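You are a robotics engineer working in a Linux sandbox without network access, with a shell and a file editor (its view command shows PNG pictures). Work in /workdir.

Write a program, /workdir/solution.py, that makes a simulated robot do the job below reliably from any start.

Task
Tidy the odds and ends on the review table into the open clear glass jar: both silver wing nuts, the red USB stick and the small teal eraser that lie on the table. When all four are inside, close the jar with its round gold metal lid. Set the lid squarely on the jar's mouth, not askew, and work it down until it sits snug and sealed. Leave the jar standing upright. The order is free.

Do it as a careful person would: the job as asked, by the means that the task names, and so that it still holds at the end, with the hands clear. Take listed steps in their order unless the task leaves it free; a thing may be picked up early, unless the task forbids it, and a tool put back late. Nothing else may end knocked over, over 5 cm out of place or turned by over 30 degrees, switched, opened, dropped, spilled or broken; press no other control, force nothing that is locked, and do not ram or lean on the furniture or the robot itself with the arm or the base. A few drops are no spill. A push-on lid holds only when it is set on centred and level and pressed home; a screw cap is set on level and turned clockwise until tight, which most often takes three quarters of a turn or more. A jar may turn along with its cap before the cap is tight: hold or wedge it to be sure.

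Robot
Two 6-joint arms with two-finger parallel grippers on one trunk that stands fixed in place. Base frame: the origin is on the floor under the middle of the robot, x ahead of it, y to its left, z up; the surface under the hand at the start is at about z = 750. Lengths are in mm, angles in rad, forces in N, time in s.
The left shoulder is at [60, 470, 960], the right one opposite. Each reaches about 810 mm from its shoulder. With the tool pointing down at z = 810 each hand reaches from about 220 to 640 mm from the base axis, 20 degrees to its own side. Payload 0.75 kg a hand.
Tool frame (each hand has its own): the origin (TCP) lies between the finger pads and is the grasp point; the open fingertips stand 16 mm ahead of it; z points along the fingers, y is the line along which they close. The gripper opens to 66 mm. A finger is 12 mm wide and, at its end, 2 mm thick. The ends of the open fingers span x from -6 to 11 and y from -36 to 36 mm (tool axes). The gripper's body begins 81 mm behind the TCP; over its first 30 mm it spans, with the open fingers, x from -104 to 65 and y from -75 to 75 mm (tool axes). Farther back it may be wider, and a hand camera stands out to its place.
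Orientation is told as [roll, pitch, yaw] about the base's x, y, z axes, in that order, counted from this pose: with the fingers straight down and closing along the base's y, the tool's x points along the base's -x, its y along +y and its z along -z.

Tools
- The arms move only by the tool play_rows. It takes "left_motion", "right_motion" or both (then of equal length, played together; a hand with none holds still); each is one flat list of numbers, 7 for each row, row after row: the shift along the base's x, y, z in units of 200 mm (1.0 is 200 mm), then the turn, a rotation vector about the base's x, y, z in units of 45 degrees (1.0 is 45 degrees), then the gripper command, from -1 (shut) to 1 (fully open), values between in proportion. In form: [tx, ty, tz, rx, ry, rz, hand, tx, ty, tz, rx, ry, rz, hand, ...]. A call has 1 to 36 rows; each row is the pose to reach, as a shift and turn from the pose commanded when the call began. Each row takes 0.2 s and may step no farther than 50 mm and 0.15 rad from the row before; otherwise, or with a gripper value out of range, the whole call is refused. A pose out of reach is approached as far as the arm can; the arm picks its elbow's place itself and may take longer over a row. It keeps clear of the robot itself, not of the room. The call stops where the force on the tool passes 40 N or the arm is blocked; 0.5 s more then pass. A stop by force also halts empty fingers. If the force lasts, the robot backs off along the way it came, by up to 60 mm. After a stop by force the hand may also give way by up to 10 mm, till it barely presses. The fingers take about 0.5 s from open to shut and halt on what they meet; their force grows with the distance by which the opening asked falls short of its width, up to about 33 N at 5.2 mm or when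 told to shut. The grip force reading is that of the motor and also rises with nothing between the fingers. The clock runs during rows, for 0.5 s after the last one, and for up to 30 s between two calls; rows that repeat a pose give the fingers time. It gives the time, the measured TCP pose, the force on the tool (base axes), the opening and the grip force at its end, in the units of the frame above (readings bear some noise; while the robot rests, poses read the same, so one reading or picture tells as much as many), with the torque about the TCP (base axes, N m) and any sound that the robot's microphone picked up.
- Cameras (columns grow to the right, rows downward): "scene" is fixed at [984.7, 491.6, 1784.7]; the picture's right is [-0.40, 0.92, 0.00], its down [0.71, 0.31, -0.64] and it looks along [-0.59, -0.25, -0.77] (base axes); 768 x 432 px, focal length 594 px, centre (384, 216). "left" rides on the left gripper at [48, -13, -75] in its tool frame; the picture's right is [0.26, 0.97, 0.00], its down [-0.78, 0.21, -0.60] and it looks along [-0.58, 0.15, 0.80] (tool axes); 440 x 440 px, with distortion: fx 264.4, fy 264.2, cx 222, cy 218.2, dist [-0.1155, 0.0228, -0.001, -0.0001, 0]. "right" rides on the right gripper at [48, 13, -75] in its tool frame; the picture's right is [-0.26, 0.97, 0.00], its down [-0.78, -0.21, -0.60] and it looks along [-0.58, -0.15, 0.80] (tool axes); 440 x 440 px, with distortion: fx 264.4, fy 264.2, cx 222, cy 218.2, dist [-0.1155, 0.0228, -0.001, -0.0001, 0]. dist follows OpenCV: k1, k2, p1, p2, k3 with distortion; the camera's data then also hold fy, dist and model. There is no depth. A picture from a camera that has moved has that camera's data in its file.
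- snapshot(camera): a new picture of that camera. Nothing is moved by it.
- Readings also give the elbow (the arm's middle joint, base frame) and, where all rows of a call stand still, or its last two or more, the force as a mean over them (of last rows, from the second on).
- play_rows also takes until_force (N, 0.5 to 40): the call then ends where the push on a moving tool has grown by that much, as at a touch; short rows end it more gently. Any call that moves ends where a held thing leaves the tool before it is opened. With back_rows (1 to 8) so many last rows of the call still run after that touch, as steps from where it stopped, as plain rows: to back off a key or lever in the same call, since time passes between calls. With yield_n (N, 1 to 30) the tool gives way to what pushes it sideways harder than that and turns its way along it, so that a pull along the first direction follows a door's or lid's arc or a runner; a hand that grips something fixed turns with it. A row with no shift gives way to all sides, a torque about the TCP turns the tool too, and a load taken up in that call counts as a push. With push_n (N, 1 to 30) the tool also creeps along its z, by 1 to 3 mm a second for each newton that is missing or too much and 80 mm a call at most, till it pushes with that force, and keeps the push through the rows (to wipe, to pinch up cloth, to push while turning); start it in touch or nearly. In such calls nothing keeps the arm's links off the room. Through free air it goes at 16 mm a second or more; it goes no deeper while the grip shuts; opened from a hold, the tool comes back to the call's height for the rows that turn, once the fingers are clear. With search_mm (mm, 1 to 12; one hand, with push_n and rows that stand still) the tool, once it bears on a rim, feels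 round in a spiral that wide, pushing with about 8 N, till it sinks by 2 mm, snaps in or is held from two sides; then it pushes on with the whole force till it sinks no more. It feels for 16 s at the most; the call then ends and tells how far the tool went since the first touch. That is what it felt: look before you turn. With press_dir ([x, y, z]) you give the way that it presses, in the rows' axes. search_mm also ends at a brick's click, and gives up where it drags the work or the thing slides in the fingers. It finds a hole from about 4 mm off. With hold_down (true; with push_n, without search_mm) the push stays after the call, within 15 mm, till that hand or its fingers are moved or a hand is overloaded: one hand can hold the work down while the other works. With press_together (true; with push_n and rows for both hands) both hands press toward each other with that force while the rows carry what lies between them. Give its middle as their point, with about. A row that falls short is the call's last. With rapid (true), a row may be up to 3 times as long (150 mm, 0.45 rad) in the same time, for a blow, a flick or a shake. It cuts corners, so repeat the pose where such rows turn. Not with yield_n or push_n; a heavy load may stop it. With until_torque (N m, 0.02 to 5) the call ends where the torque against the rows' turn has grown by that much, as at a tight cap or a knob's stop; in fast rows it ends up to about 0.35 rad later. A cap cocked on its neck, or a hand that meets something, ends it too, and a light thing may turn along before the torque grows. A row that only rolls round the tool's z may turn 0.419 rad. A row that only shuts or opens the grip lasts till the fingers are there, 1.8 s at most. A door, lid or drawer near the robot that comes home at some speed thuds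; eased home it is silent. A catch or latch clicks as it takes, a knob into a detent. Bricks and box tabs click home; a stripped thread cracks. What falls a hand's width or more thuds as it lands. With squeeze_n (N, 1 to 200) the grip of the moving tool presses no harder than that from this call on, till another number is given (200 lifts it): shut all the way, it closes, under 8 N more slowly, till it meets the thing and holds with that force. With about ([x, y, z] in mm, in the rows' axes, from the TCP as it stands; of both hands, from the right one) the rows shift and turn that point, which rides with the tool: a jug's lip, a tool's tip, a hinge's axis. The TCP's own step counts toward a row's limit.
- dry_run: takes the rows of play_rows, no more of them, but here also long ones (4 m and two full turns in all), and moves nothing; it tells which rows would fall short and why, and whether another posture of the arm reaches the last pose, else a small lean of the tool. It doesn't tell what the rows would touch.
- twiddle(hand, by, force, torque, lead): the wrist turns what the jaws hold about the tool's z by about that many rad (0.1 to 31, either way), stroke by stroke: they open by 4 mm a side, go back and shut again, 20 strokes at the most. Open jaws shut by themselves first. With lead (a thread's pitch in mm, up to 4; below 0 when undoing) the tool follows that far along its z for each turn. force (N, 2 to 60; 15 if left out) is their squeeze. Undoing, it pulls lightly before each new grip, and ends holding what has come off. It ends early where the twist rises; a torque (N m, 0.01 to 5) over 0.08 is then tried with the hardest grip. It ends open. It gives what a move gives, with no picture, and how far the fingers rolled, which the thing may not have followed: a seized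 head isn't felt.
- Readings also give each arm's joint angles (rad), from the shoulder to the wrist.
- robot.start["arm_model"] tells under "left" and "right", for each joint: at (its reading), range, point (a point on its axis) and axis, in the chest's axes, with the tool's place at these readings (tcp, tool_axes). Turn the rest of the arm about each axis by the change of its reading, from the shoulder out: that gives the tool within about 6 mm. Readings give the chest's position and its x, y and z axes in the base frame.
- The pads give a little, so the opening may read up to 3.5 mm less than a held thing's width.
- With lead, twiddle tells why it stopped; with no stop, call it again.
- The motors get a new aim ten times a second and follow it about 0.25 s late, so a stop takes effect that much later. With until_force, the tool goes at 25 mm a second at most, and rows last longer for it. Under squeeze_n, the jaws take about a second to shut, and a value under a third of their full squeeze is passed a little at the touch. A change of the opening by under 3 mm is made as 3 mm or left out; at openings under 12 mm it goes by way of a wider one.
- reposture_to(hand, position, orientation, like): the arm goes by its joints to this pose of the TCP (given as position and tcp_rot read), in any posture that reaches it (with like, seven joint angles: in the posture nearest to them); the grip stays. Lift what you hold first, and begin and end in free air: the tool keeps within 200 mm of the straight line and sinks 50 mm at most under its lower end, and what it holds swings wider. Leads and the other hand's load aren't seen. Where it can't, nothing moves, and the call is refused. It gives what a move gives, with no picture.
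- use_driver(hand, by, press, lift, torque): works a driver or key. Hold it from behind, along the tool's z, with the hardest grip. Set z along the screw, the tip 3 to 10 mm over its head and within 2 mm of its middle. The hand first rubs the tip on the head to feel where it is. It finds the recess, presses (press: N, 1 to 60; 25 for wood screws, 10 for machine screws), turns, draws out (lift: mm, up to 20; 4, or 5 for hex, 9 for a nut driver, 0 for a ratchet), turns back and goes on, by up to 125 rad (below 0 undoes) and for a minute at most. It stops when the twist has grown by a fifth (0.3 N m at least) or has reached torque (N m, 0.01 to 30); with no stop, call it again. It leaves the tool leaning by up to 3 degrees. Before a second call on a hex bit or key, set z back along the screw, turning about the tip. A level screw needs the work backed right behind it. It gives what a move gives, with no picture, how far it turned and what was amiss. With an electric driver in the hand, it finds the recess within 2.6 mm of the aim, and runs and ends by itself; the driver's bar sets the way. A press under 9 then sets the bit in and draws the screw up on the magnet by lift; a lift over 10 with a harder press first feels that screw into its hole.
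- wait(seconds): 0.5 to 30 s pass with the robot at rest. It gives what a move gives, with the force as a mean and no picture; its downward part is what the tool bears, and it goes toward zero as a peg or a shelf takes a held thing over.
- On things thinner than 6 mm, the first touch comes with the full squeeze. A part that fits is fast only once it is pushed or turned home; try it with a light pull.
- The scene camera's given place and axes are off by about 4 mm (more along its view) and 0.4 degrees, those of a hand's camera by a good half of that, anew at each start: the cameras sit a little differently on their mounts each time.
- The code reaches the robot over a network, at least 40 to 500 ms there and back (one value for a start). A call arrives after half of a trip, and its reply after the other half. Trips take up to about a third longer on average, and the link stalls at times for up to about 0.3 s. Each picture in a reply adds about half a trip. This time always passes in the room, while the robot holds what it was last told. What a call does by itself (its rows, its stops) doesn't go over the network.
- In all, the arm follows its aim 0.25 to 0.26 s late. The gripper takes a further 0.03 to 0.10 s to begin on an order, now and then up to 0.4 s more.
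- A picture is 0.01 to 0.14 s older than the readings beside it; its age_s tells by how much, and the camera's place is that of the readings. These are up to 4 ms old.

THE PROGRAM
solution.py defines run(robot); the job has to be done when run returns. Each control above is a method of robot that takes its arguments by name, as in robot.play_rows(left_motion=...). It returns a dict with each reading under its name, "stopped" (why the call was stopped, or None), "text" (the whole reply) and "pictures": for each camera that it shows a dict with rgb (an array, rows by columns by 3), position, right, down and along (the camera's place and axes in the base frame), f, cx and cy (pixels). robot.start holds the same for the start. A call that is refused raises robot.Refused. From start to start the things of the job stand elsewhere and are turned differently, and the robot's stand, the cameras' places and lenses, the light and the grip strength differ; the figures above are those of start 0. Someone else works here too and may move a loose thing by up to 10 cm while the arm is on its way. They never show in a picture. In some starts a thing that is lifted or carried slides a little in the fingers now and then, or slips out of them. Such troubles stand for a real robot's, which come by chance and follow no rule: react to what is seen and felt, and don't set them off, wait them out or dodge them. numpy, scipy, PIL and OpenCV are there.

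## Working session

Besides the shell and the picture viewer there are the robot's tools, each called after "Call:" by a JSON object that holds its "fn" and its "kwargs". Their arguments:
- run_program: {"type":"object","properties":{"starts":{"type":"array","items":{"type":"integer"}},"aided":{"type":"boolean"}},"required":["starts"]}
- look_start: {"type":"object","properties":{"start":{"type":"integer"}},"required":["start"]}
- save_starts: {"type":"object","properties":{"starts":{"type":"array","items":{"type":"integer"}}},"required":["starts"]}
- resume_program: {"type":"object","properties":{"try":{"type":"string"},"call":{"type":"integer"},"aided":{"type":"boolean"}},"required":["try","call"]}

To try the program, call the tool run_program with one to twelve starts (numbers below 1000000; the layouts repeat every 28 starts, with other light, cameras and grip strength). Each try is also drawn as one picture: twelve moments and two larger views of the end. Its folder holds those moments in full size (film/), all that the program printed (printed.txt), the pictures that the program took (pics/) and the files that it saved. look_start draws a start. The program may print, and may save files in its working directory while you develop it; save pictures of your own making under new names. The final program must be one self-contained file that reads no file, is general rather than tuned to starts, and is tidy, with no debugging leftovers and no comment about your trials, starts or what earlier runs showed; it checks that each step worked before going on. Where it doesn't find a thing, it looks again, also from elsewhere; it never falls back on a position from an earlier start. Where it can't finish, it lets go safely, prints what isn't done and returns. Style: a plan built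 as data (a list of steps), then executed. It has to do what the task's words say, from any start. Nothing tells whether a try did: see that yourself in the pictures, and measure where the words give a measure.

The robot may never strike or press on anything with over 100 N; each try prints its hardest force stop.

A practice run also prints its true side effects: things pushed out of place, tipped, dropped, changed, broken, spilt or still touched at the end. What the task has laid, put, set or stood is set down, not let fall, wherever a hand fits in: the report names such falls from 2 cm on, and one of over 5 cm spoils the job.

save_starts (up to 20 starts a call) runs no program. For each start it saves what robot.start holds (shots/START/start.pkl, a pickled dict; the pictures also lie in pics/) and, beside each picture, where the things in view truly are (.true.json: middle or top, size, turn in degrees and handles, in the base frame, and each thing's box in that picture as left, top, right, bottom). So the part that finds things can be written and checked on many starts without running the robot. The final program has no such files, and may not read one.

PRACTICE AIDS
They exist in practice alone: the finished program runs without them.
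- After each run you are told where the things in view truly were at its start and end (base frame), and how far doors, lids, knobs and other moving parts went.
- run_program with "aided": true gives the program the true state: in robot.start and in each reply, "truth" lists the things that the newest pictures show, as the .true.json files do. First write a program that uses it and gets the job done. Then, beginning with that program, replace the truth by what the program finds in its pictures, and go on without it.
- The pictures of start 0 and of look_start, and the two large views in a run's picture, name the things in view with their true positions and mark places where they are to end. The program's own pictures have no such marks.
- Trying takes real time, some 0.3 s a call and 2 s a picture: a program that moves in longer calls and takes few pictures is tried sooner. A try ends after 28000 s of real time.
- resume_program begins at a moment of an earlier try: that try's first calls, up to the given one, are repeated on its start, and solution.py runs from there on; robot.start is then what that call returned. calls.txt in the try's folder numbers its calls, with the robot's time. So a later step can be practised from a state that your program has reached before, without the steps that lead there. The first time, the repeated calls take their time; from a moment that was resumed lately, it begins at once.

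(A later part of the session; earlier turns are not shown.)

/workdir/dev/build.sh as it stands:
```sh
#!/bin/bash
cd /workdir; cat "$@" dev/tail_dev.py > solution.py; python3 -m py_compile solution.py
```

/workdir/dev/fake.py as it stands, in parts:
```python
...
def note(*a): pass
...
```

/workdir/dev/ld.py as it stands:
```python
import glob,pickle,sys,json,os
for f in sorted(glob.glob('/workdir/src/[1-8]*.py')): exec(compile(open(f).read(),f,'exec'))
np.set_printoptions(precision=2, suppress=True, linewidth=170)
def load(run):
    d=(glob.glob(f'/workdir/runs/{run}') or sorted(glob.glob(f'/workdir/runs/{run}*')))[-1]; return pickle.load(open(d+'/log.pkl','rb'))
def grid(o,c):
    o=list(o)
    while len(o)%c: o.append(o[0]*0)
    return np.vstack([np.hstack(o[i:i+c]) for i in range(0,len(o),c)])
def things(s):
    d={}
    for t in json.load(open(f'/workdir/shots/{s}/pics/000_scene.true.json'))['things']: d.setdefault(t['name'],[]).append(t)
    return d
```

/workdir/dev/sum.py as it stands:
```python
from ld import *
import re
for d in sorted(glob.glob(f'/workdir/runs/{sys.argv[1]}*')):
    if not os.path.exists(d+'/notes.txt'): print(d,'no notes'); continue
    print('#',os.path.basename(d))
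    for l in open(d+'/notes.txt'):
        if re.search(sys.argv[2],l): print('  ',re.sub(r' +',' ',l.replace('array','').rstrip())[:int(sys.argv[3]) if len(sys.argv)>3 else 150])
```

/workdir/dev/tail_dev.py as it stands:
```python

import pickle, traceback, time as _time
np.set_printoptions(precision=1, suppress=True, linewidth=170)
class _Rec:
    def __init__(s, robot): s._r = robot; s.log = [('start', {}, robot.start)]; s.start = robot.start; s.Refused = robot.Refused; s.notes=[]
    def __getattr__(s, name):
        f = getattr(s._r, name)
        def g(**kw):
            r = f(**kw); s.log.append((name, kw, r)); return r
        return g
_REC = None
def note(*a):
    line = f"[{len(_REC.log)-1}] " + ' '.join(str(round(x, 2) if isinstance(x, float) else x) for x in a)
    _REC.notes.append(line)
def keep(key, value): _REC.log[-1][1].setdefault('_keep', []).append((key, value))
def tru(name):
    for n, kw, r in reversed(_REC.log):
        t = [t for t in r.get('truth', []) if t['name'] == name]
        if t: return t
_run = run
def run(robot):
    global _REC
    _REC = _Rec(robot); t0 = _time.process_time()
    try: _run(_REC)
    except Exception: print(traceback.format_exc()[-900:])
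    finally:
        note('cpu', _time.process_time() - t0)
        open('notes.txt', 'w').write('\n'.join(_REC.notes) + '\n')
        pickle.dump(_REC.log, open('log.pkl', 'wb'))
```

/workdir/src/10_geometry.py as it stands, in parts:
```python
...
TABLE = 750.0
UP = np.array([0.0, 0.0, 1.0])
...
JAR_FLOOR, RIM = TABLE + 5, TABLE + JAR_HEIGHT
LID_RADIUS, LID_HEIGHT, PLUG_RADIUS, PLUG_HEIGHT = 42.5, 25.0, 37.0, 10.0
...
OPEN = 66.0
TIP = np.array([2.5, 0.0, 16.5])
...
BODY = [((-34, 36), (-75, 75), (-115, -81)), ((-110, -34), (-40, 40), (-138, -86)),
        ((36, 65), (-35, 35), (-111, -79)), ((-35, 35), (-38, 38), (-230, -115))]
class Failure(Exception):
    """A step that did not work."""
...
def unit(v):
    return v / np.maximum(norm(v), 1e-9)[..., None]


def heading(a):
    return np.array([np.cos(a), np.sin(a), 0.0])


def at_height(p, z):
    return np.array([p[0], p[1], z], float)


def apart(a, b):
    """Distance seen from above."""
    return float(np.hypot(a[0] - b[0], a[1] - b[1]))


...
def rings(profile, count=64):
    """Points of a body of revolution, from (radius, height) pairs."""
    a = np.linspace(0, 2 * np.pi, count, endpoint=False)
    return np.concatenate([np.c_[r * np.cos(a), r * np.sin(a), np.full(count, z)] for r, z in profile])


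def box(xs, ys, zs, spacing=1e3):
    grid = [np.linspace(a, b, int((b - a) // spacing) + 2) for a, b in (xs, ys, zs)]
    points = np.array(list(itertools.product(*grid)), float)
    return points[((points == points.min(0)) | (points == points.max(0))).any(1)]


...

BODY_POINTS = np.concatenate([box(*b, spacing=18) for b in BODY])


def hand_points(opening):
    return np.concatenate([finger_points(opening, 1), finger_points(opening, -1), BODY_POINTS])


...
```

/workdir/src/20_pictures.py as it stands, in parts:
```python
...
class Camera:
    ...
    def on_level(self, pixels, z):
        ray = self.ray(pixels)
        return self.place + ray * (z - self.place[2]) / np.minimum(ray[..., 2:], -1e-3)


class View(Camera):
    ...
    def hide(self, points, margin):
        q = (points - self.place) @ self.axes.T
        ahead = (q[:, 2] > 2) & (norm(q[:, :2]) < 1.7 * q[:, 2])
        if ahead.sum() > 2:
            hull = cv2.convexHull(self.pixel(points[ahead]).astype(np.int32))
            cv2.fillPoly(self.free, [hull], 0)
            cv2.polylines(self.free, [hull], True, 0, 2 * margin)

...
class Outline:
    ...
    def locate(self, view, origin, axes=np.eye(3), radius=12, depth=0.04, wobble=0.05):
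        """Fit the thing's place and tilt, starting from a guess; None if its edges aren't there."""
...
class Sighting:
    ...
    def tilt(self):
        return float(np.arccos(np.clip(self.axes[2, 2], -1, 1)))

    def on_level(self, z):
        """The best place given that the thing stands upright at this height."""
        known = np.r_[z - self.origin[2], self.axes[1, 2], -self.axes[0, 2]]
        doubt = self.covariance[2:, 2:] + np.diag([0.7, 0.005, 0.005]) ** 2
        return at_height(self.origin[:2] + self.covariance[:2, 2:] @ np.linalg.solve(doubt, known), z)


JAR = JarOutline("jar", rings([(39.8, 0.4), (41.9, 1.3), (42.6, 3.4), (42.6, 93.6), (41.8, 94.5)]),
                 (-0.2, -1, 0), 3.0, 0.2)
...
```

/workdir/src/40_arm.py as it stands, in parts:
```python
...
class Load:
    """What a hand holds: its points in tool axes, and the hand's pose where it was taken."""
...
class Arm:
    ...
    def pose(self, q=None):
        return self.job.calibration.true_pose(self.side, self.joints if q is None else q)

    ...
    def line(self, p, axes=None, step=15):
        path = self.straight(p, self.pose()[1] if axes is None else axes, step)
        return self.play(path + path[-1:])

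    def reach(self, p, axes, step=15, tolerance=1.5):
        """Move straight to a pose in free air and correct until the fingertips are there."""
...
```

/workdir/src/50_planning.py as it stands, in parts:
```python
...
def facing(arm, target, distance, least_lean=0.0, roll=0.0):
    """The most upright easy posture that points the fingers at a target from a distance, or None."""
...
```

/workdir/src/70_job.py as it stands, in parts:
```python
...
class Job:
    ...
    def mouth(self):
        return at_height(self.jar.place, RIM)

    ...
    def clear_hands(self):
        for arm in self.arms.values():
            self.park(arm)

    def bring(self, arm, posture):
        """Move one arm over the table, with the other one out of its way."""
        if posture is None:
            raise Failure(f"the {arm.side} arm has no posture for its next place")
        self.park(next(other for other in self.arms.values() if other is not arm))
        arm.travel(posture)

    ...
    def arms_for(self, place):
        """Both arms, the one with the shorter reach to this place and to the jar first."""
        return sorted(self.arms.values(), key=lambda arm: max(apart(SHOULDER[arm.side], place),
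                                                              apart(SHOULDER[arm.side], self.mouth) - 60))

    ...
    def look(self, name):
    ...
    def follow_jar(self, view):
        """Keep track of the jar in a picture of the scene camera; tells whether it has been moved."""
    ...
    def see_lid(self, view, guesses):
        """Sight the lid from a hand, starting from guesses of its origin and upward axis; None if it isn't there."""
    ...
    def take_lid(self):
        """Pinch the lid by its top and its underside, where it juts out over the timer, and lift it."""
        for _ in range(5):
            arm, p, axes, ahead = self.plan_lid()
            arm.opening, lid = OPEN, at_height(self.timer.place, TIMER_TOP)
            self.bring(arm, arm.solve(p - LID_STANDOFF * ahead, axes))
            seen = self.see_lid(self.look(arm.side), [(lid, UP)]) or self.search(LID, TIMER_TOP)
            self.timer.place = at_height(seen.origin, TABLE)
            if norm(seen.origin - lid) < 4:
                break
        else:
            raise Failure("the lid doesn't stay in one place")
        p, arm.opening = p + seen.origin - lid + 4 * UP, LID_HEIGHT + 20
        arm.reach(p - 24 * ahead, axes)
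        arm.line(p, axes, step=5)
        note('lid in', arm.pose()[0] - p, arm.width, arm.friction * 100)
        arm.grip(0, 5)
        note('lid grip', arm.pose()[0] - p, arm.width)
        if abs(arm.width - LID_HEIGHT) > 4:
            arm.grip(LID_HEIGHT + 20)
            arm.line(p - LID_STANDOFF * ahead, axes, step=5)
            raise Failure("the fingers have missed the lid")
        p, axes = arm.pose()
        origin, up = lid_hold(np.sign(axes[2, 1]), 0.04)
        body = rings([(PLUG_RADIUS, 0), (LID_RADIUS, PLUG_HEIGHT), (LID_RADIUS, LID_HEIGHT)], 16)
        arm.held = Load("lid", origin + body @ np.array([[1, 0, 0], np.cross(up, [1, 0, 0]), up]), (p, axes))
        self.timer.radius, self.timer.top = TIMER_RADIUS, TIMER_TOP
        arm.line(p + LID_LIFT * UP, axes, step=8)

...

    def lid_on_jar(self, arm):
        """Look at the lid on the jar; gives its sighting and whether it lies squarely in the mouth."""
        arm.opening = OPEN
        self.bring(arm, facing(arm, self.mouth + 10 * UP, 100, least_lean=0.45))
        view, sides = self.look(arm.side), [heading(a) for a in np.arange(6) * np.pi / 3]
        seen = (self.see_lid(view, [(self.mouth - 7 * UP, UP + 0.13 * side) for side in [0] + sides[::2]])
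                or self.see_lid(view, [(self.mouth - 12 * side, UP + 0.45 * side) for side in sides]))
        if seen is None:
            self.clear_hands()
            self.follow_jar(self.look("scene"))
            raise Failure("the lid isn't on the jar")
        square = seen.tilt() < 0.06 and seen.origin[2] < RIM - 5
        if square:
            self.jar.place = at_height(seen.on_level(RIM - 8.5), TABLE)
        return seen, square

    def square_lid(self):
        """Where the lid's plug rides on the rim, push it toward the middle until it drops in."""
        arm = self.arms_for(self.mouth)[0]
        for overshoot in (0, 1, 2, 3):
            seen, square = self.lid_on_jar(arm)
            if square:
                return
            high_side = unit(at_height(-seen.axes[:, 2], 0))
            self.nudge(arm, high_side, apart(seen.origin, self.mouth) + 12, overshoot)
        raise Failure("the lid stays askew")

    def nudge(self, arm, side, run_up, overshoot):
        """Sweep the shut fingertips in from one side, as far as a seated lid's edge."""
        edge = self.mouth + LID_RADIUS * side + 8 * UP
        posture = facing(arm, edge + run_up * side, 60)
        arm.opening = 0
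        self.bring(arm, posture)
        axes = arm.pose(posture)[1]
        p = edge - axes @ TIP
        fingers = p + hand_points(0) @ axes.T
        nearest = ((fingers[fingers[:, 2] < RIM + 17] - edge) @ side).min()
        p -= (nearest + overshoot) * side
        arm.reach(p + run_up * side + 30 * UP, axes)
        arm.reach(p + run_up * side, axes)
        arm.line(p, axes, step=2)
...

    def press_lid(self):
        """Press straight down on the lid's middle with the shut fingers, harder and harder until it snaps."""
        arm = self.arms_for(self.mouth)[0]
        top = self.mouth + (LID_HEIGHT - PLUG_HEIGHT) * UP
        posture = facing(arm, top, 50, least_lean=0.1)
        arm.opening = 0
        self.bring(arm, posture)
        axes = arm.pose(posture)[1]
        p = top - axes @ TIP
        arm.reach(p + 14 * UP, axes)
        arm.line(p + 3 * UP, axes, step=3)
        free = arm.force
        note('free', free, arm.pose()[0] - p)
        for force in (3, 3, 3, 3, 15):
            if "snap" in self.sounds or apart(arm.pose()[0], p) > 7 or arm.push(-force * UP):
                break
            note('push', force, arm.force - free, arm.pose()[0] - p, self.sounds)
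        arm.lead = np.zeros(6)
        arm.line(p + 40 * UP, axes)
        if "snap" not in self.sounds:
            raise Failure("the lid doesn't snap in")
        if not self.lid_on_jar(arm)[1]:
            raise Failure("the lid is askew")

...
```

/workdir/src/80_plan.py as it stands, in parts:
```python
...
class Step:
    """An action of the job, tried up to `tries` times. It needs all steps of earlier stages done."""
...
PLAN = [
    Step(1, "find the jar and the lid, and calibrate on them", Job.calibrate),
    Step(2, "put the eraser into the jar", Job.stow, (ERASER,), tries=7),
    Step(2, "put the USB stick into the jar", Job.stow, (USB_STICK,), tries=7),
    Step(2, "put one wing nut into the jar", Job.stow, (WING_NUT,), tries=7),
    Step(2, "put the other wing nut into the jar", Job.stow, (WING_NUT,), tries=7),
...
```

View /workdir/runs/018_start59/film.png

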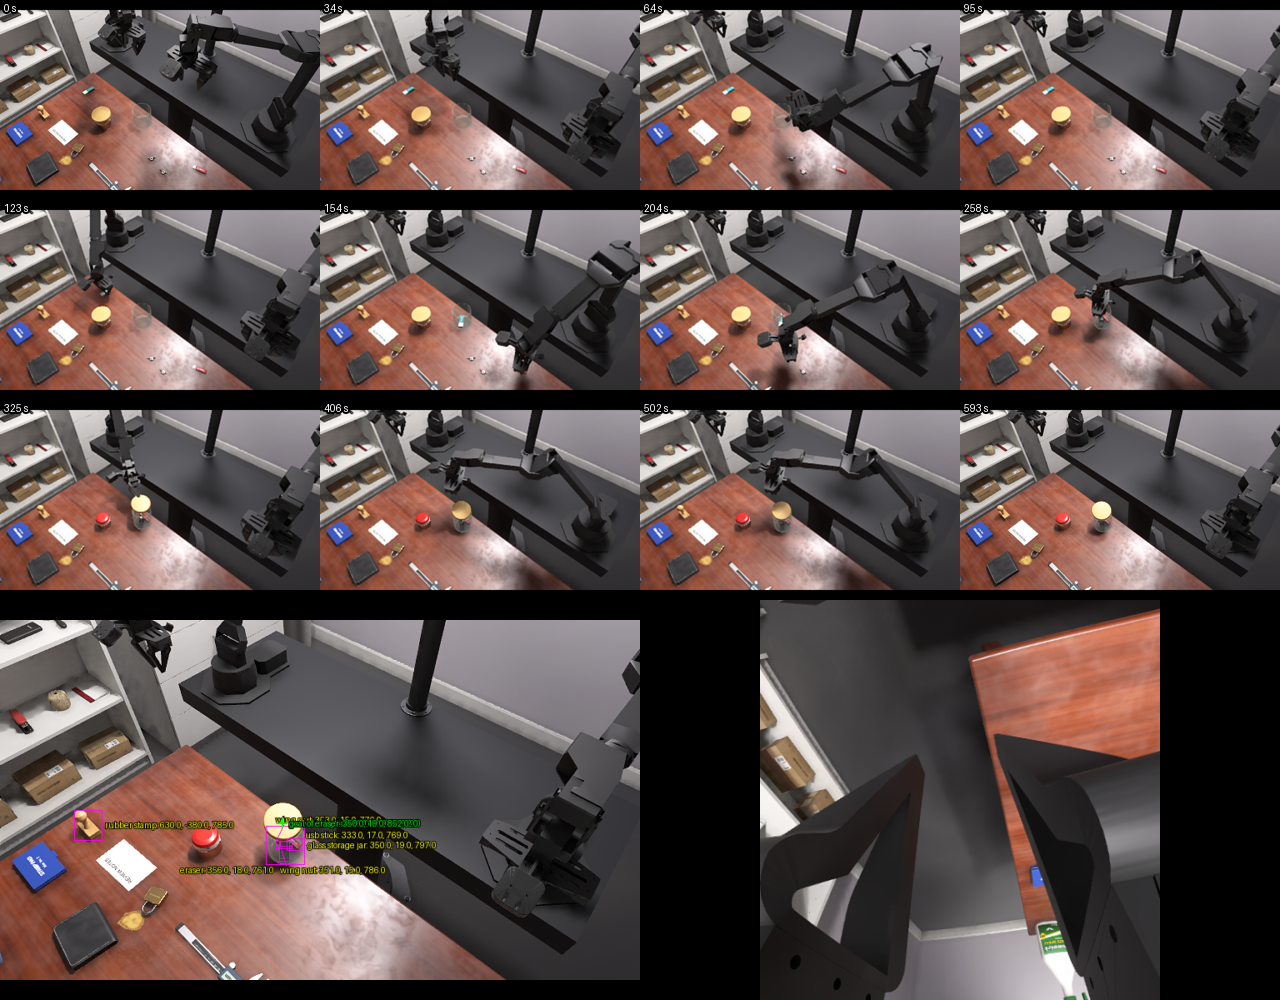

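```bash
cd /workdir; python3 - <<'EOF'
p='src/70_job.py'; s=open(p).read()
a=s.index('    def lid_on_jar(self, arm):'); b=s.index('    def press_lid(self):')
s=s[:a]+'''    def lid_on_jar(self, arm):
        """Look at the lid on the jar; gives its sighting and whether it lies squarely in the mouth."""
        arm.opening = OPEN
        self.bring(arm, facing(arm, self.mouth + 10 * UP, 100, least_lean=0.45))
        view, sides = self.look(arm.side), [heading(a) for a in np.arange(6) * np.pi / 3]
        seen = (self.see_lid(view, [(self.mouth - 7 * UP, UP + 0.13 * side) for side in [0] + sides[::2]])
                or self.see_lid(view, [(self.mouth - 12 * side, UP + 0.45 * side) for side in sides]))
        if seen is None:
            self.clear_hands()
            self.follow_jar(self.look("scene"))
            raise Failure("the lid isn't on the jar")
        square = seen.tilt() < 0.06 and seen.origin[2] < RIM - 5
        if square:
            self.jar.place = at_height(seen.on_level(RIM - 8.5), TABLE)
        else:
            view.hide(seen.origin + LID_POINTS @ seen.axes.T, 3)
            jar = JAR.locate(view, self.jar.place, radius=36)
            note('jar under', jar and (jar.on_level(TABLE) - self.jar.place, round(jar.share, 2), round(jar.in_sight, 2)))
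            self.jar.place = jar.on_level(TABLE) if jar else self.jar.place
        return seen, square

    def square_lid(self):
        """Where the lid's plug rides on the rim, level the lid and slide it until it drops in."""
        arm = self.arms_for(self.mouth)[0]
        for _ in range(3):
            seen, square = self.lid_on_jar(arm)
            if square:
                return
            self.nudge(arm, seen)
        raise Failure("the lid stays askew")

    def nudge(self, arm, lid):
        """With the shut fingertips on the lid's high side, press it level and draw it over the mouth's middle."""
        side = unit(at_height(lid.origin - self.mouth - 20 * lid.axes[:, 2], 0))
        start = lid.origin + lid.axes @ (34 * side + LID_HEIGHT * UP)
        end = self.mouth + 33 * side + (LID_HEIGHT - 2) * UP
        posture = facing(arm, start, 50, least_lean=0.1)
        arm.opening = 0
        self.bring(arm, posture)
        axes = arm.pose(posture)[1]
        tip = axes @ TIP
        arm.reach(start - tip + 10 * UP, axes)
        arm.line(start - tip, axes, step=2)
        note('touch', start, end, arm.pose()[0] + tip - start)
        arm.line(end - tip, axes, step=1)
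        note('nudge', side, arm.pose()[0] + tip - end, arm.force, self.sounds)
        arm.line(end - tip + 35 * UP, axes, step=8)

'''+s[b:]
s=s.replace('''        body = rings([(PLUG_RADIUS, 0), (LID_RADIUS, PLUG_HEIGHT), (LID_RADIUS, LID_HEIGHT)], 16)
        arm.held = Load("lid", origin + body @''','''        arm.held = Load("lid", origin + LID_POINTS @''')
open(p,'w').write(s)
p='src/10_geometry.py'; s=open(p).read()
s=s.replace('''BODY_POINTS = np.concatenate([box(*b, spacing=18) for b in BODY])
''','''BODY_POINTS = np.concatenate([box(*b, spacing=18) for b in BODY])
LID_POINTS = rings([(PLUG_RADIUS, 0), (LID_RADIUS, PLUG_HEIGHT), (LID_RADIUS, LID_HEIGHT)], 16)
''')
open(p,'w').write(s)
EOF
cat > dev/one.py <<'EOF'
PLAN[:] = [Step(s.stage, s.words, s.action, s.arguments, 1) for s in PLAN]
EOF
cat > dev/lj.py <<'EOF'
from ld import *
for d in sorted(glob.glob(f'/workdir/runs/{sys.argv[1]}*')):
  L=load(os.path.basename(d)); a=int(sys.argv[2]) if len(sys.argv)>2 else 0; prev=None; print('#',os.path.basename(d))
  for i,(n,kw,r) in enumerate(L):
    x=[ (t['name'][:3],t['centre'],t.get('tilt')) for t in r.get('truth',[]) if t['name'] in('lid','glass storage jar')]
    if i>=a and len(x)==2 and x!=prev: print(i,n[:4],x,r.get('heard') or ''); prev=x
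EOF
dev/build.sh src/[1-8]*.py dev/xr.py dev/one.py
```

```text
(no output)
```

Call:
{"fn": "resume_program", "kwargs": {"try": "017_start59", "call": 174, "aided": true}}

```text
start 59: the program ran to its end; ended at 395 s after 34 calls; force stops 0; side effects: none; picture: runs/019_start59/film.png
truly, at the start (base frame, mm): wing nut middle [451.0, 167.0, 760.0], turned -40.0 degrees; glass storage jar middle [341.0, 7.0, 797.0], turned -32.0 degrees; wing nut middle [462.0, 241.0, 760.0], turned 102.0 degrees; usb stick middle [354.0, 345.0, 754.0], turned -73.0 degrees; eraser middle [392.0, -350.0, 756.0], turned -3.0 degrees; lid middle [470.0, -120.0, 825.0], turned -90.0 degrees; dial middle [470.0, -120.0, 798.0], turned to 0.0 degrees (shut 0.0, open 355.0); kitchen timer middle [470.0, -120.0, 767.0], turned -90.0 degrees
truly, at the end (base frame, mm): wing nut middle [342.0, 2.0, 776.0], turned -59.0 degrees; glass storage jar middle [341.0, 7.0, 797.0], turned -32.0 degrees; wing nut middle [340.0, 2.0, 786.0], turned 90.0 degrees; usb stick middle [323.0, 6.0, 769.0], turned -94.0 degrees; eraser middle [346.0, 4.0, 761.0], turned 38.0 degrees; rubber stamp middle [630.0, -380.0, 785.0], turned -90.0 degrees; dial middle [470.0, -120.0, 798.0], turned to 0.0 degrees (shut 0.0, open 355.0)
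truly, parts that move: dial turns from 0 (shut) to 355 (open) degrees: 0 at the start, 0 to 0 on the way, 0 at the end; calliper slider slides from 0 (shut) to 145 (open) mm: 12 at the start, 12 to 12 on the way, 12 at the end; torch button slides from 0 (shut) to 2 (open) mm: -0 at the start, -0 to -0 on the way, -0 at the end
Trying to square the lid in the jar's mouth: the lid stays askew.
Not done: square the lid in the jar's mouth; press the lid home.
```

```bash
cd /workdir/dev; python3 sum.py 019 '.' 170 | head -50; python3 lj.py 019
```

```text
# 019_start59
   [0] == restore
   [0] == square the lid in the jar's mouth
   [5] lid left [ -8.1 -12.6 5.7] [-25.5 14.4 -1.7] 0.97 0.35 0.95
   [5] jar under (([-0.2, 0.4, 0. ]), np.float64(1.0), np.float64(0.52))
   [8] touch [318.7 -18.6 881.1] [319.5 -19.5 867. ] [-0.5 1.6 -1.9]
   [9] nudge [-0.5 -0.9 0. ] [-0.3 0.2 3.2] [ 2.3 -6.3 9.1]
   [12] lid left [-0.7 -4. 2.9] [-8.9 1.8 0.4] 1.0 0.67 1.0
   [12] jar under (([0. , 0.5, 0. ]), np.float64(1.0), np.float64(0.29))
   [19] touch [331.1 -24.5 869.9] [330.9 -23.3 867. ] [-0.4 -0.5 1.3]
   [20] nudge [-0.2 -1. 0. ] [ 0.7 -0.8 2.8] [ 12.5 -23.9 1.1]
   [23] lid left [-0.1 -4. 2.8] [-8.2 0.3 0.3] 0.99 0.7 1.0
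   [23] jar under (([ 0.2, -0.4, 0. ]), np.float64(0.96), np.float64(0.36))
   [31] touch [334.5 -24.8 869.4] [334.5 -24.1 867. ] [0.2 0.3 3.2]
   [32] nudge [-0.1 -1. 0. ] [ 1.5 -2.5 2.8] [ 12.3 -21.6 3.3]
   [33] !! the lid stays askew
   [33] == set down what is held
   [33] == set down what is held
   [33] == take the hands clear
   [34] cpu 2.61
# 019_start59
0 star [('gla', [341.0, 7.0, 797.0], 0), ('lid', [336.0, 0.0, 854.0], 29)] 
8 play [('gla', [341.0, 7.0, 797.0], 0), ('lid', [337.0, 0.0, 854.0], 24)] 
9 play [('gla', [341.0, 7.0, 797.0], 0), ('lid', [340.0, 4.0, 853.0], 8)] 
10 play [('gla', [341.0, 7.0, 797.0], 0), ('lid', [341.0, 5.0, 853.0], 8)] 
20 play [('gla', [341.0, 7.0, 797.0], 0), ('lid', [341.0, 5.0, 852.0], 8)] 
```

```bash
cd /workdir; python3 - <<'EOF'
p='src/70_job.py'; s=open(p).read()
a=s.index('    def square_lid(self):'); b=s.index("        arm.reach(p + 14 * UP, axes)")
s=s[:a]+'''    def square_lid(self):
        """Where the lid's plug rides on the rim, work it toward the middle until it drops in."""
        arm = self.arms_for(self.mouth)[0]
        for _ in range(4):
            seen, square = self.lid_on_jar(arm)
            if square:
                return
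            high_side = unit(at_height(seen.origin - self.mouth - 20 * seen.axes[:, 2], 0))
            (self.level_lid if seen.tilt() > 0.2 else self.nudge_lid)(arm, seen, high_side)
        raise Failure("the lid stays askew")

    def point_at(self, arm, spot):
        """Bring the shut fingers over a spot; gives the pose that has their tips on it."""
        posture = facing(arm, spot, 55, least_lean=0.1)
        arm.opening = 0
        self.bring(arm, posture)
        axes = arm.pose(posture)[1]
        return spot - axes @ TIP, axes

    def level_lid(self, arm, lid, side):
        """Press the lid's high side down to the rim, so that the side that has dipped in rises."""
        spot = lid.origin + lid.axes @ (34 * side + LID_HEIGHT * UP)
        p, axes = self.point_at(arm, spot)
        arm.reach(p + 10 * UP, axes)
        arm.line(p, axes, step=2)
        p = self.mouth + 33 * side + LID_HEIGHT * UP - axes @ TIP
        arm.line(p, axes, step=1)
        note('level', side, arm.pose()[0] - p, arm.force, self.sounds)
        arm.line(p + 35 * UP, axes, step=8)

    def nudge_lid(self, arm, lid, side):
        """Sweep the fingertips in from the lid's high side, a little past where a seated lid's edge is."""
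        edge, run_up = self.mouth + LID_RADIUS * side + 9 * UP, (apart(lid.origin, self.mouth) + 14) * side
        p, axes = self.point_at(arm, edge + run_up + 10 * UP)
        p = edge - axes @ TIP
        fingers = p + hand_points(0) @ axes.T
        p -= (((fingers[fingers[:, 2] < RIM + LID_HEIGHT] - edge) @ side).min() + 2) * side
        arm.reach(p + run_up + 30 * UP, axes)
        arm.reach(p + run_up, axes, tolerance=2)
        arm.line(p, axes, step=2)
        note('nudge', side, run_up, arm.pose()[0] - p, self.sounds)
        arm.line(p + 10 * side + 35 * UP, axes, step=8)

    def press_lid(self):
        """Press straight down on the lid's middle with the shut fingers, harder and harder until it snaps."""
        arm = self.arms_for(self.mouth)[0]
        p, axes = self.point_at(arm, self.mouth + (LID_HEIGHT - PLUG_HEIGHT) * UP)
'''+s[b:]
open(p,'w').write(s)
EOF
dev/build.sh src/[1-8]*.py dev/xr.py dev/one.py
```

```text
(no output)
```

Call:
{"fn": "resume_program", "kwargs": {"try": "017_start59", "call": 174, "aided": true}}

```text
start 59: the program ran to its end; ended at 388 s after 29 calls; force stops 0; side effects: none; picture: runs/020_start59/film.png
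truly, at the start (base frame, mm): wing nut middle [451.0, 167.0, 760.0], turned -40.0 degrees; glass storage jar middle [341.0, 7.0, 797.0], turned -32.0 degrees; wing nut middle [462.0, 241.0, 760.0], turned 102.0 degrees; usb stick middle [354.0, 345.0, 754.0], turned -73.0 degrees; eraser middle [392.0, -350.0, 756.0], turned -3.0 degrees; lid middle [470.0, -120.0, 825.0], turned -90.0 degrees; dial middle [470.0, -120.0, 798.0], turned to 0.0 degrees (shut 0.0, open 355.0); kitchen timer middle [470.0, -120.0, 767.0], turned -90.0 degrees
truly, at the end (base frame, mm): wing nut middle [342.0, 2.0, 776.0], turned -59.0 degrees; glass storage jar middle [341.0, 7.0, 797.0], turned -32.0 degrees; usb stick middle [322.0, 6.0, 769.0], turned -94.0 degrees; eraser middle [346.0, 4.0, 761.0], turned 38.0 degrees; rubber stamp middle [630.0, -380.0, 785.0], turned -90.0 degrees; dial middle [470.0, -120.0, 798.0], turned to 0.0 degrees (shut 0.0, open 355.0)
truly, parts that move: dial turns from 0 (shut) to 355 (open) degrees: 0 at the start, 0 to 0 on the way, 0 at the end; calliper slider slides from 0 (shut) to 145 (open) mm: 12 at the start, 12 to 12 on the way, 12 at the end; torch button slides from 0 (shut) to 2 (open) mm: -0 at the start, -0 to -0 on the way, -0 at the end
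The jar is filled and sealed.
```

```bash
cd /workdir/dev; python3 sum.py 020 '.' 170 | head -50; python3 lj.py 020
```

```text
# 020_start59
   [0] == restore
   [0] == square the lid in the jar's mouth
   [5] lid left [ -7.5 -13.3 4.7] [-25.6 13.4 -1.7] 0.65 0.35 0.95
   [5] jar under (([-0.2, 0.6, 0. ]), np.float64(1.0), np.float64(0.54))
   [9] level [-0.5 -0.9 0. ] [0.4 0.5 1.1] [ 4.7 -6.7 6.8]
   [12] lid left [-0.8 -4.3 3.3] [-9. 2. 0.4] 0.99 0.66 1.0
   [12] jar under (([0.1, 0.1, 0. ]), np.float64(1.0), np.float64(0.34))
   [17] nudge [-0.2 -1. 0. ] [ -3.6 -18.1 0. ] [ 1.1 0.6 -0.8]
   [20] lid left [ 0.5 -0.4 -1.8] [-0.6 -0.6 0. ] 0.97 0.72 1.0
   [20] == press the lid home
   [23] free [ 2.7 -2.9 6.2] [ 0.2 -0.7 2.8]
   [24] push 3 [-7.8 12.1 0.1] [ 0.1 -0.6 1.7]
   [25] push 3 [ 4.2 -10.2 10.6] [ 0.2 -0.9 1.3] snap
   [28] lid left [-0. -0.4 -3. ] [-0.7 -0.5 0. ] 0.98 0.71 1.0
   [28] == take the hands clear
   [29] cpu 2.64
# 020_start59
0 star [('gla', [341.0, 7.0, 797.0], 0), ('lid', [336.0, 0.0, 854.0], 29)] 
8 play [('gla', [341.0, 7.0, 797.0], 0), ('lid', [337.0, 1.0, 854.0], 21)] 
9 play [('gla', [341.0, 7.0, 797.0], 0), ('lid', [340.0, 5.0, 853.0], 8)] 
10 play [('gla', [341.0, 7.0, 797.0], 0), ('lid', [341.0, 5.0, 853.0], 8)] 
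17 play [('gla', [341.0, 7.0, 797.0], 0), ('lid', [341.0, 7.0, 848.0], 0)] 
24 play [('gla', [341.0, 7.0, 797.0], 0), ('lid', [341.0, 7.0, 848.0], 1)] 
25 play [('gla', [341.0, 7.0, 797.0], 0), ('lid', [341.0, 7.0, 847.0], 0)] snap
```

```bash
cd /workdir; cat > dev/x8.py <<'EOF'
def faulty(self):
    k = int(abs(self.robot.start['left_position'][0] * 10 + self.robot.start['right_position'][1] * 10)) % 8
    orig_below, orig_ps = self.jar_is_below, plan_sideways
    state = {'n': 0}
    def below(arm, view):
        ok = orig_below(arm, view); note('below says', ok); state['n'] += 1
        return not (state['n'] == 1 and k % 2 == 0)
    self.jar_is_below = below
    off = 6.5 * heading(k * np.pi / 4); note('offset', k, off)
    def ps(arm, origin, tilt, hold, posts):
        if k % 4 == 1 and hold[1][1] > 0: return None
        return orig_ps(arm, origin + (off if tilt else 0), tilt, hold, posts)
    globals()['plan_sideways'] = ps
PLAN[:] = [PLAN[0], Step(1, 'faulty', faulty)] + PLAN[6:]
EOF
dev/build.sh src/[1-8]*.py dev/x8.py; python3 - <<'EOF'
import pickle
for s in range(40):
    r=pickle.load(open(f'/workdir/shots/{s}/start.pkl','rb'))
    print(s,int(abs(r['left_position'][0]*10+r['right_position'][1]*10))%8,end=' | ')
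EOF
```

```text
0 2 | 1 1 | 2 6 | 3 5 | 4 3 | 5 3 | 6 2 | 7 7 | 8 3 | 9 6 | 10 5 | 11 3 | 12 0 | 13 0 | 14 0 | 15 7 | 16 2 | 17 7 | 18 3 | 19 7 | 20 6 | 21 7 | 22 3 | 23 6 | 24 7 | 25 2 | 26 4 | 27 2 | 28 5 | 29 5 | 30 3 | 31 4 | 32 6 | 33 2 | 34 0 | 35 5 | 36 4 | 37 2 | 38 1 | 39 6 | 
```

Call:
{"fn": "run_program", "kwargs": {"starts": [1,4,13,25,31,9], "aided": true}}

```text
start 1: the program ran to its end; ended at 239 s after 114 calls; force stops 0; side effects: none; picture: runs/021_start1/film.png
truly, at the start (base frame, mm): wing nut middle [405.0, 157.0, 760.0], turned -134.0 degrees; glass storage jar middle [384.0, -44.0, 797.0], turned -58.0 degrees; wing nut middle [510.0, 98.0, 760.0], turned -149.0 degrees; usb stick middle [394.0, 357.0, 754.0], turned -32.0 degrees; eraser middle [596.0, -308.0, 756.0], turned 165.0 degrees; lid middle [520.0, -170.0, 825.0], turned -90.0 degrees; dial middle [520.0, -170.0, 798.0], turned to 0.0 degrees (shut 0.0, open 355.0); kitchen timer middle [520.0, -170.0, 767.0], turned -90.0 degrees
truly, at the end (base frame, mm): wing nut middle [405.0, 157.0, 760.0], turned -134.0 degrees; glass storage jar middle [384.0, -44.0, 797.0], turned -58.0 degrees; wing nut middle [510.0, 98.0, 760.0], turned -149.0 degrees; usb stick middle [394.0, 357.0, 754.0], turned -32.0 degrees; eraser middle [596.0, -308.0, 756.0], turned 165.0 degrees; dial middle [521.0, -170.0, 798.0], turned to 0.0 degrees (shut 0.0, open 355.0); kitchen timer middle [521.0, -170.0, 767.0], turned -90.0 degrees
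truly, parts that move: dial turns from 0 (shut) to 355 (open) degrees: 0 at the start, 0 to 0 on the way, 0 at the end; torch button slides from 0 (shut) to 2 (open) mm: -0 at the start, -0 to -0 on the way, -0 at the end; calliper slider slides from 0 (shut) to 145 (open) mm: 12 at the start, 12 to 12 on the way, 12 at the end; tare button slides from 0 (shut) to 2 (open) mm: -0 at the start, -0 to -0 on the way, -0 at the end; scale power button slides from 0 (shut) to 2 (open) mm: -0 at the start, -0 to -0 on the way, -0 at the end; ink pad lid turns from 0 (shut) to 150 (open) degrees: -0 at the start, -0 to -0 on the way, -0 at the end
Trying to square the lid in the jar's mouth: the lid stays askew.
The jar is filled and sealed.

start 4: the program ran to its end; ended at 164 s after 74 calls; force stops 0; side effects: none; picture: runs/021_start4/film.png
truly, at the start (base frame, mm): wing nut middle [447.0, 113.0, 760.0], turned -176.0 degrees; glass storage jar middle [348.0, -85.0, 797.0], turned 112.0 degrees; wing nut middle [356.0, 96.0, 760.0], turned 142.0 degrees; usb stick middle [365.0, 330.0, 754.0], turned 46.0 degrees; eraser middle [496.0, -246.0, 756.0], turned -151.0 degrees; lid middle [470.0, -170.0, 825.0], turned -90.0 degrees; dial middle [470.0, -170.0, 798.0], turned to 0.0 degrees (shut 0.0, open 355.0); kitchen timer middle [470.0, -170.0, 767.0], turned -90.0 degrees; padlock middle [640.0, -150.0, 757.0], turned -70.0 degrees; index card middle [625.0, -280.0, 751.0], turned -87.0 degrees; rubber stamp middle [630.0, -430.0, 785.0], turned -90.0 degrees
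truly, at the end (base frame, mm): wing nut middle [447.0, 113.0, 760.0], turned -176.0 degrees; glass storage jar middle [348.0, -85.0, 797.0], turned 112.0 degrees; wing nut middle [356.0, 96.0, 760.0], turned 142.0 degrees; usb stick middle [365.0, 330.0, 754.0], turned 46.0 degrees; eraser middle [496.0, -246.0, 756.0], turned -151.0 degrees; dial middle [470.0, -170.0, 798.0], turned to 0.0 degrees (shut 0.0, open 355.0); lid middle [348.0, -85.0, 847.0], turned -71.0 degrees; rubber stamp middle [630.0, -430.0, 785.0], turned -90.0 degrees; kitchen timer middle [470.0, -170.0, 767.0], turned -90.0 degrees
truly, parts that move: dial turns from 0 (shut) to 355 (open) degrees: 0 at the start, 0 to 0 on the way, 0 at the end; ink pad lid turns from 0 (shut) to 150 (open) degrees: -0 at the start, -0 to -0 on the way, -0 at the end; calliper slider slides from 0 (shut) to 145 (open) mm: 12 at the start, 12 to 12 on the way, 12 at the end; torch button slides from 0 (shut) to 2 (open) mm: -0 at the start, -0 to -0 on the way, -0 at the end; tare button slides from 0 (shut) to 2 (open) mm: -0 at the start, -0 to -0 on the way, -0 at the end; small carton lid turns from 0 (shut) to 150 (open) degrees: -0 at the start, -0 to -0 on the way, -0 at the end
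The jar is filled and sealed.

start 13: the program ran to its end; ended at 210 s after 101 calls; force stops 0; side effects: none; picture: runs/021_start13/film.png
truly, at the start (base frame, mm): wing nut middle [510.0, 272.0, 760.0], turned -27.0 degrees; glass storage jar middle [487.0, 30.0, 797.0], turned 114.0 degrees; wing nut middle [410.0, 130.0, 760.0], turned 174.0 degrees; usb stick middle [344.0, 385.0, 754.0], turned 168.0 degrees; eraser middle [400.0, -297.0, 756.0], turned 166.0 degrees; lid middle [470.0, -120.0, 825.0], turned -90.0 degrees; dial middle [470.0, -120.0, 798.0], turned to 0.0 degrees (shut 0.0, open 355.0); kitchen timer middle [470.0, -120.0, 767.0], turned -90.0 degrees; calliper slider middle [633.0, 156.0, 757.0], slid to 12.0 (shut 0.0, open 145.0); tare button middle [644.0, 254.0, 768.0], slid to -0.0 (shut 0.0, open 2.0); digital calliper middle [624.0, 99.0, 754.0], turned -90.0 degrees; padlock middle [640.0, -100.0, 757.0], turned -70.0 degrees; scale power button middle [644.0, 346.0, 768.0], slid to -0.0 (shut 0.0, open 2.0); index card middle [625.0, -230.0, 751.0], turned -87.0 degrees; digital scale middle [700.0, 300.0, 760.0], turned -90.0 degrees
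truly, at the end (base frame, mm): wing nut middle [510.0, 272.0, 760.0], turned -27.0 degrees; glass storage jar middle [487.0, 30.0, 797.0], turned 114.0 degrees; wing nut middle [410.0, 130.0, 760.0], turned 174.0 degrees; usb stick middle [344.0, 385.0, 754.0], turned 168.0 degrees; eraser middle [400.0, -297.0, 756.0], turned 166.0 degrees; rubber stamp middle [630.0, -380.0, 785.0], turned -90.0 degrees
truly, parts that move: dial turns from 0 (shut) to 355 (open) degrees: 0 at the start, 0 to 0 on the way, 0 at the end; calliper slider slides from 0 (shut) to 145 (open) mm: 12 at the start, 12 to 12 on the way, 12 at the end; tare button slides from 0 (shut) to 2 (open) mm: -0 at the start, -0 to -0 on the way, -0 at the end; scale power button slides from 0 (shut) to 2 (open) mm: -0 at the start, -0 to -0 on the way, -0 at the end; torch button slides from 0 (shut) to 2 (open) mm: -0 at the start, -0 to -0 on the way, -0 at the end; ink pad lid turns from 0 (shut) to 150 (open) degrees: -0 at the start, -0 to -0 on the way, -0 at the end
Trying to set the lid on the jar: the jar has been moved.
The jar is filled and sealed.

start 25: the program ran to its end; ended at 231 s after 109 calls; force stops 0; side effects: none; picture: runs/021_start25/film.png
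truly, at the start (base frame, mm): wing nut middle [515.0, 178.0, 760.0], turned -4.0 degrees; glass storage jar middle [438.0, 9.0, 797.0], turned -147.0 degrees; wing nut middle [409.0, 164.0, 760.0], turned -82.0 degrees; usb stick middle [358.0, 249.0, 754.0], turned -140.0 degrees; eraser middle [434.0, -257.0, 756.0], turned 123.0 degrees; lid middle [520.0, -220.0, 825.0], turned -90.0 degrees; dial middle [520.0, -220.0, 798.0], turned to 0.0 degrees (shut 0.0, open 355.0); kitchen timer middle [520.0, -220.0, 767.0], turned -90.0 degrees; padlock middle [690.0, -200.0, 757.0], turned -70.0 degrees; scale power button middle [694.0, 246.0, 768.0], slid to -0.0 (shut 0.0, open 2.0); digital calliper middle [674.0, -1.0, 754.0], turned -90.0 degrees; tare button middle [694.0, 154.0, 768.0], slid to -0.0 (shut 0.0, open 2.0)
truly, at the end (base frame, mm): wing nut middle [515.0, 178.0, 760.0], turned -4.0 degrees; glass storage jar middle [438.0, 9.0, 797.0], turned -147.0 degrees; wing nut middle [409.0, 164.0, 760.0], turned -82.0 degrees; usb stick middle [358.0, 249.0, 754.0], turned -140.0 degrees; eraser middle [434.0, -257.0, 756.0], turned 123.0 degrees; dial middle [520.0, -220.0, 798.0], turned to 0.0 degrees (shut 0.0, open 355.0); kitchen timer middle [520.0, -220.0, 767.0], turned -90.0 degrees
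truly, parts that move: dial turns from 0 (shut) to 355 (open) degrees: 0 at the start, 0 to 0 on the way, 0 at the end; scale power button slides from 0 (shut) to 2 (open) mm: -0 at the start, -0 to -0 on the way, -0 at the end; tare button slides from 0 (shut) to 2 (open) mm: -0 at the start, -0 to -0 on the way, -0 at the end; ink pad lid turns from 0 (shut) to 150 (open) degrees: -0 at the start, -0 to -0 on the way, -0 at the end; torch button slides from 0 (shut) to 2 (open) mm: -0 at the start, -0 to -0 on the way, -0 at the end; calliper slider slides from 0 (shut) to 145 (open) mm: 12 at the start, 12 to 12 on the way, 12 at the end
Trying to set the lid on the jar: the jar has been moved.
The jar is filled and sealed.

start 31: the program ran to its end; ended at 515 s after 268 calls; force stops 0; side effects: none; picture: runs/021_start31/film.png
truly, at the start (base frame, mm): wing nut middle [451.0, 167.0, 760.0], turned -40.0 degrees; glass storage jar middle [341.0, 7.0, 797.0], turned -32.0 degrees; wing nut middle [462.0, 241.0, 760.0], turned 102.0 degrees; usb stick middle [354.0, 345.0, 754.0], turned -73.0 degrees; eraser middle [392.0, -350.0, 756.0], turned -3.0 degrees; lid middle [470.0, -120.0, 825.0], turned -90.0 degrees; dial middle [470.0, -120.0, 798.0], turned to 0.0 degrees (shut 0.0, open 355.0); kitchen timer middle [470.0, -120.0, 767.0], turned -90.0 degrees; tare button middle [644.0, 254.0, 768.0], slid to -0.0 (shut 0.0, open 2.0); calliper slider middle [633.0, 156.0, 757.0], slid to 12.0 (shut 0.0, open 145.0); digital calliper middle [624.0, 99.0, 754.0], turned -90.0 degrees; padlock middle [640.0, -100.0, 757.0], turned -70.0 degrees; scale power button middle [644.0, 346.0, 768.0], slid to -0.0 (shut 0.0, open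 2.0); index card middle [625.0, -230.0, 751.0], turned -87.0 degrees; digital scale middle [700.0, 300.0, 760.0], turned -90.0 degrees
truly, at the end (base frame, mm): wing nut middle [451.0, 167.0, 760.0], turned -40.0 degrees; glass storage jar middle [341.0, 8.0, 797.0], turned -34.0 degrees; wing nut middle [462.0, 241.0, 760.0], turned 102.0 degrees; usb stick middle [354.0, 345.0, 754.0], turned -73.0 degrees; eraser middle [392.0, -350.0, 756.0], turned -3.0 degrees; rubber stamp middle [630.0, -380.0, 785.0], turned -90.0 degrees
truly, parts that move: dial turns from 0 (shut) to 355 (open) degrees: 0 at the start, 0 to 0 on the way, 0 at the end; tare button slides from 0 (shut) to 2 (open) mm: -0 at the start, -0 to -0 on the way, -0 at the end; calliper slider slides from 0 (shut) to 145 (open) mm: 12 at the start, 12 to 12 on the way, 12 at the end; scale power button slides from 0 (shut) to 2 (open) mm: -0 at the start, -0 to -0 on the way, -0 at the end; ink pad lid turns from 0 (shut) to 150 (open) degrees: -0 at the start, -0 to -0 on the way, -0 at the end; torch button slides from 0 (shut) to 2 (open) mm: -0 at the start, -0 to -0 on the way, -0 at the end
Trying to set the lid on the jar: the jar has been moved.
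Trying to square the lid in the jar's mouth: the lid stays askew.
Trying to square the lid in the jar's mouth: the lid stays askew.
Trying to square the lid in the jar's mouth: the lid stays askew.
Trying to square the lid in the jar's mouth: the lid stays askew.
Trying to square the lid in the jar's mouth: the lid stays askew.
Not done: square the lid in the jar's mouth; press the lid home.

start 9: the program ran to its end; ended at 436 s after 253 calls; force stops 0; side effects: none; picture: runs/021_start9/film.png
truly, at the start (base frame, mm): wing nut middle [420.0, 132.0, 760.0], turned -43.0 degrees; glass storage jar middle [389.0, -5.0, 797.0], turned 122.0 degrees; wing nut middle [493.0, 101.0, 760.0], turned 146.0 degrees; usb stick middle [519.0, 322.0, 754.0], turned -80.0 degrees; eraser middle [542.0, -250.0, 756.0], turned -147.0 degrees; lid middle [520.0, -170.0, 825.0], turned -90.0 degrees; dial middle [520.0, -170.0, 798.0], turned to 0.0 degrees (shut 0.0, open 355.0); kitchen timer middle [520.0, -170.0, 767.0], turned -90.0 degrees; padlock middle [690.0, -150.0, 757.0], turned -70.0 degrees
truly, at the end (base frame, mm): wing nut middle [420.0, 132.0, 760.0], turned -43.0 degrees; glass storage jar middle [391.0, 1.0, 797.0], turned 126.0 degrees; wing nut middle [493.0, 101.0, 760.0], turned 146.0 degrees; usb stick middle [519.0, 322.0, 754.0], turned -80.0 degrees; eraser middle [542.0, -250.0, 756.0], turned -147.0 degrees; dial middle [522.0, -169.0, 798.0], turned to 0.0 degrees (shut 0.0, open 355.0)
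truly, parts that move: dial turns from 0 (shut) to 355 (open) degrees: 0 at the start, 0 to 0 on the way, 0 at the end; calliper slider slides from 0 (shut) to 145 (open) mm: 12 at the start, 12 to 12 on the way, 12 at the end; ink pad lid turns from 0 (shut) to 150 (open) degrees: -0 at the start, -0 to -0 on the way, -0 at the end; torch button slides from 0 (shut) to 2 (open) mm: -0 at the start, -0 to -0 on the way, -0 at the end; tare button slides from 0 (shut) to 2 (open) mm: -0 at the start, -0 to -0 on the way, -0 at the end
Trying to set the lid on the jar: the jar has been moved.
Trying to square the lid in the jar's mouth: the lid stays askew.
Trying to square the lid in the jar's mouth: the lid stays askew.
Trying to square the lid in the jar's mouth: the left hand doesn't get to [398. -73. 899.].
Trying to square the lid in the jar's mouth: the lid stays askew.
Trying to square the lid in the jar's mouth: the lid stays askew.
Not done: square the lid in the jar's mouth; press the lid home.
```

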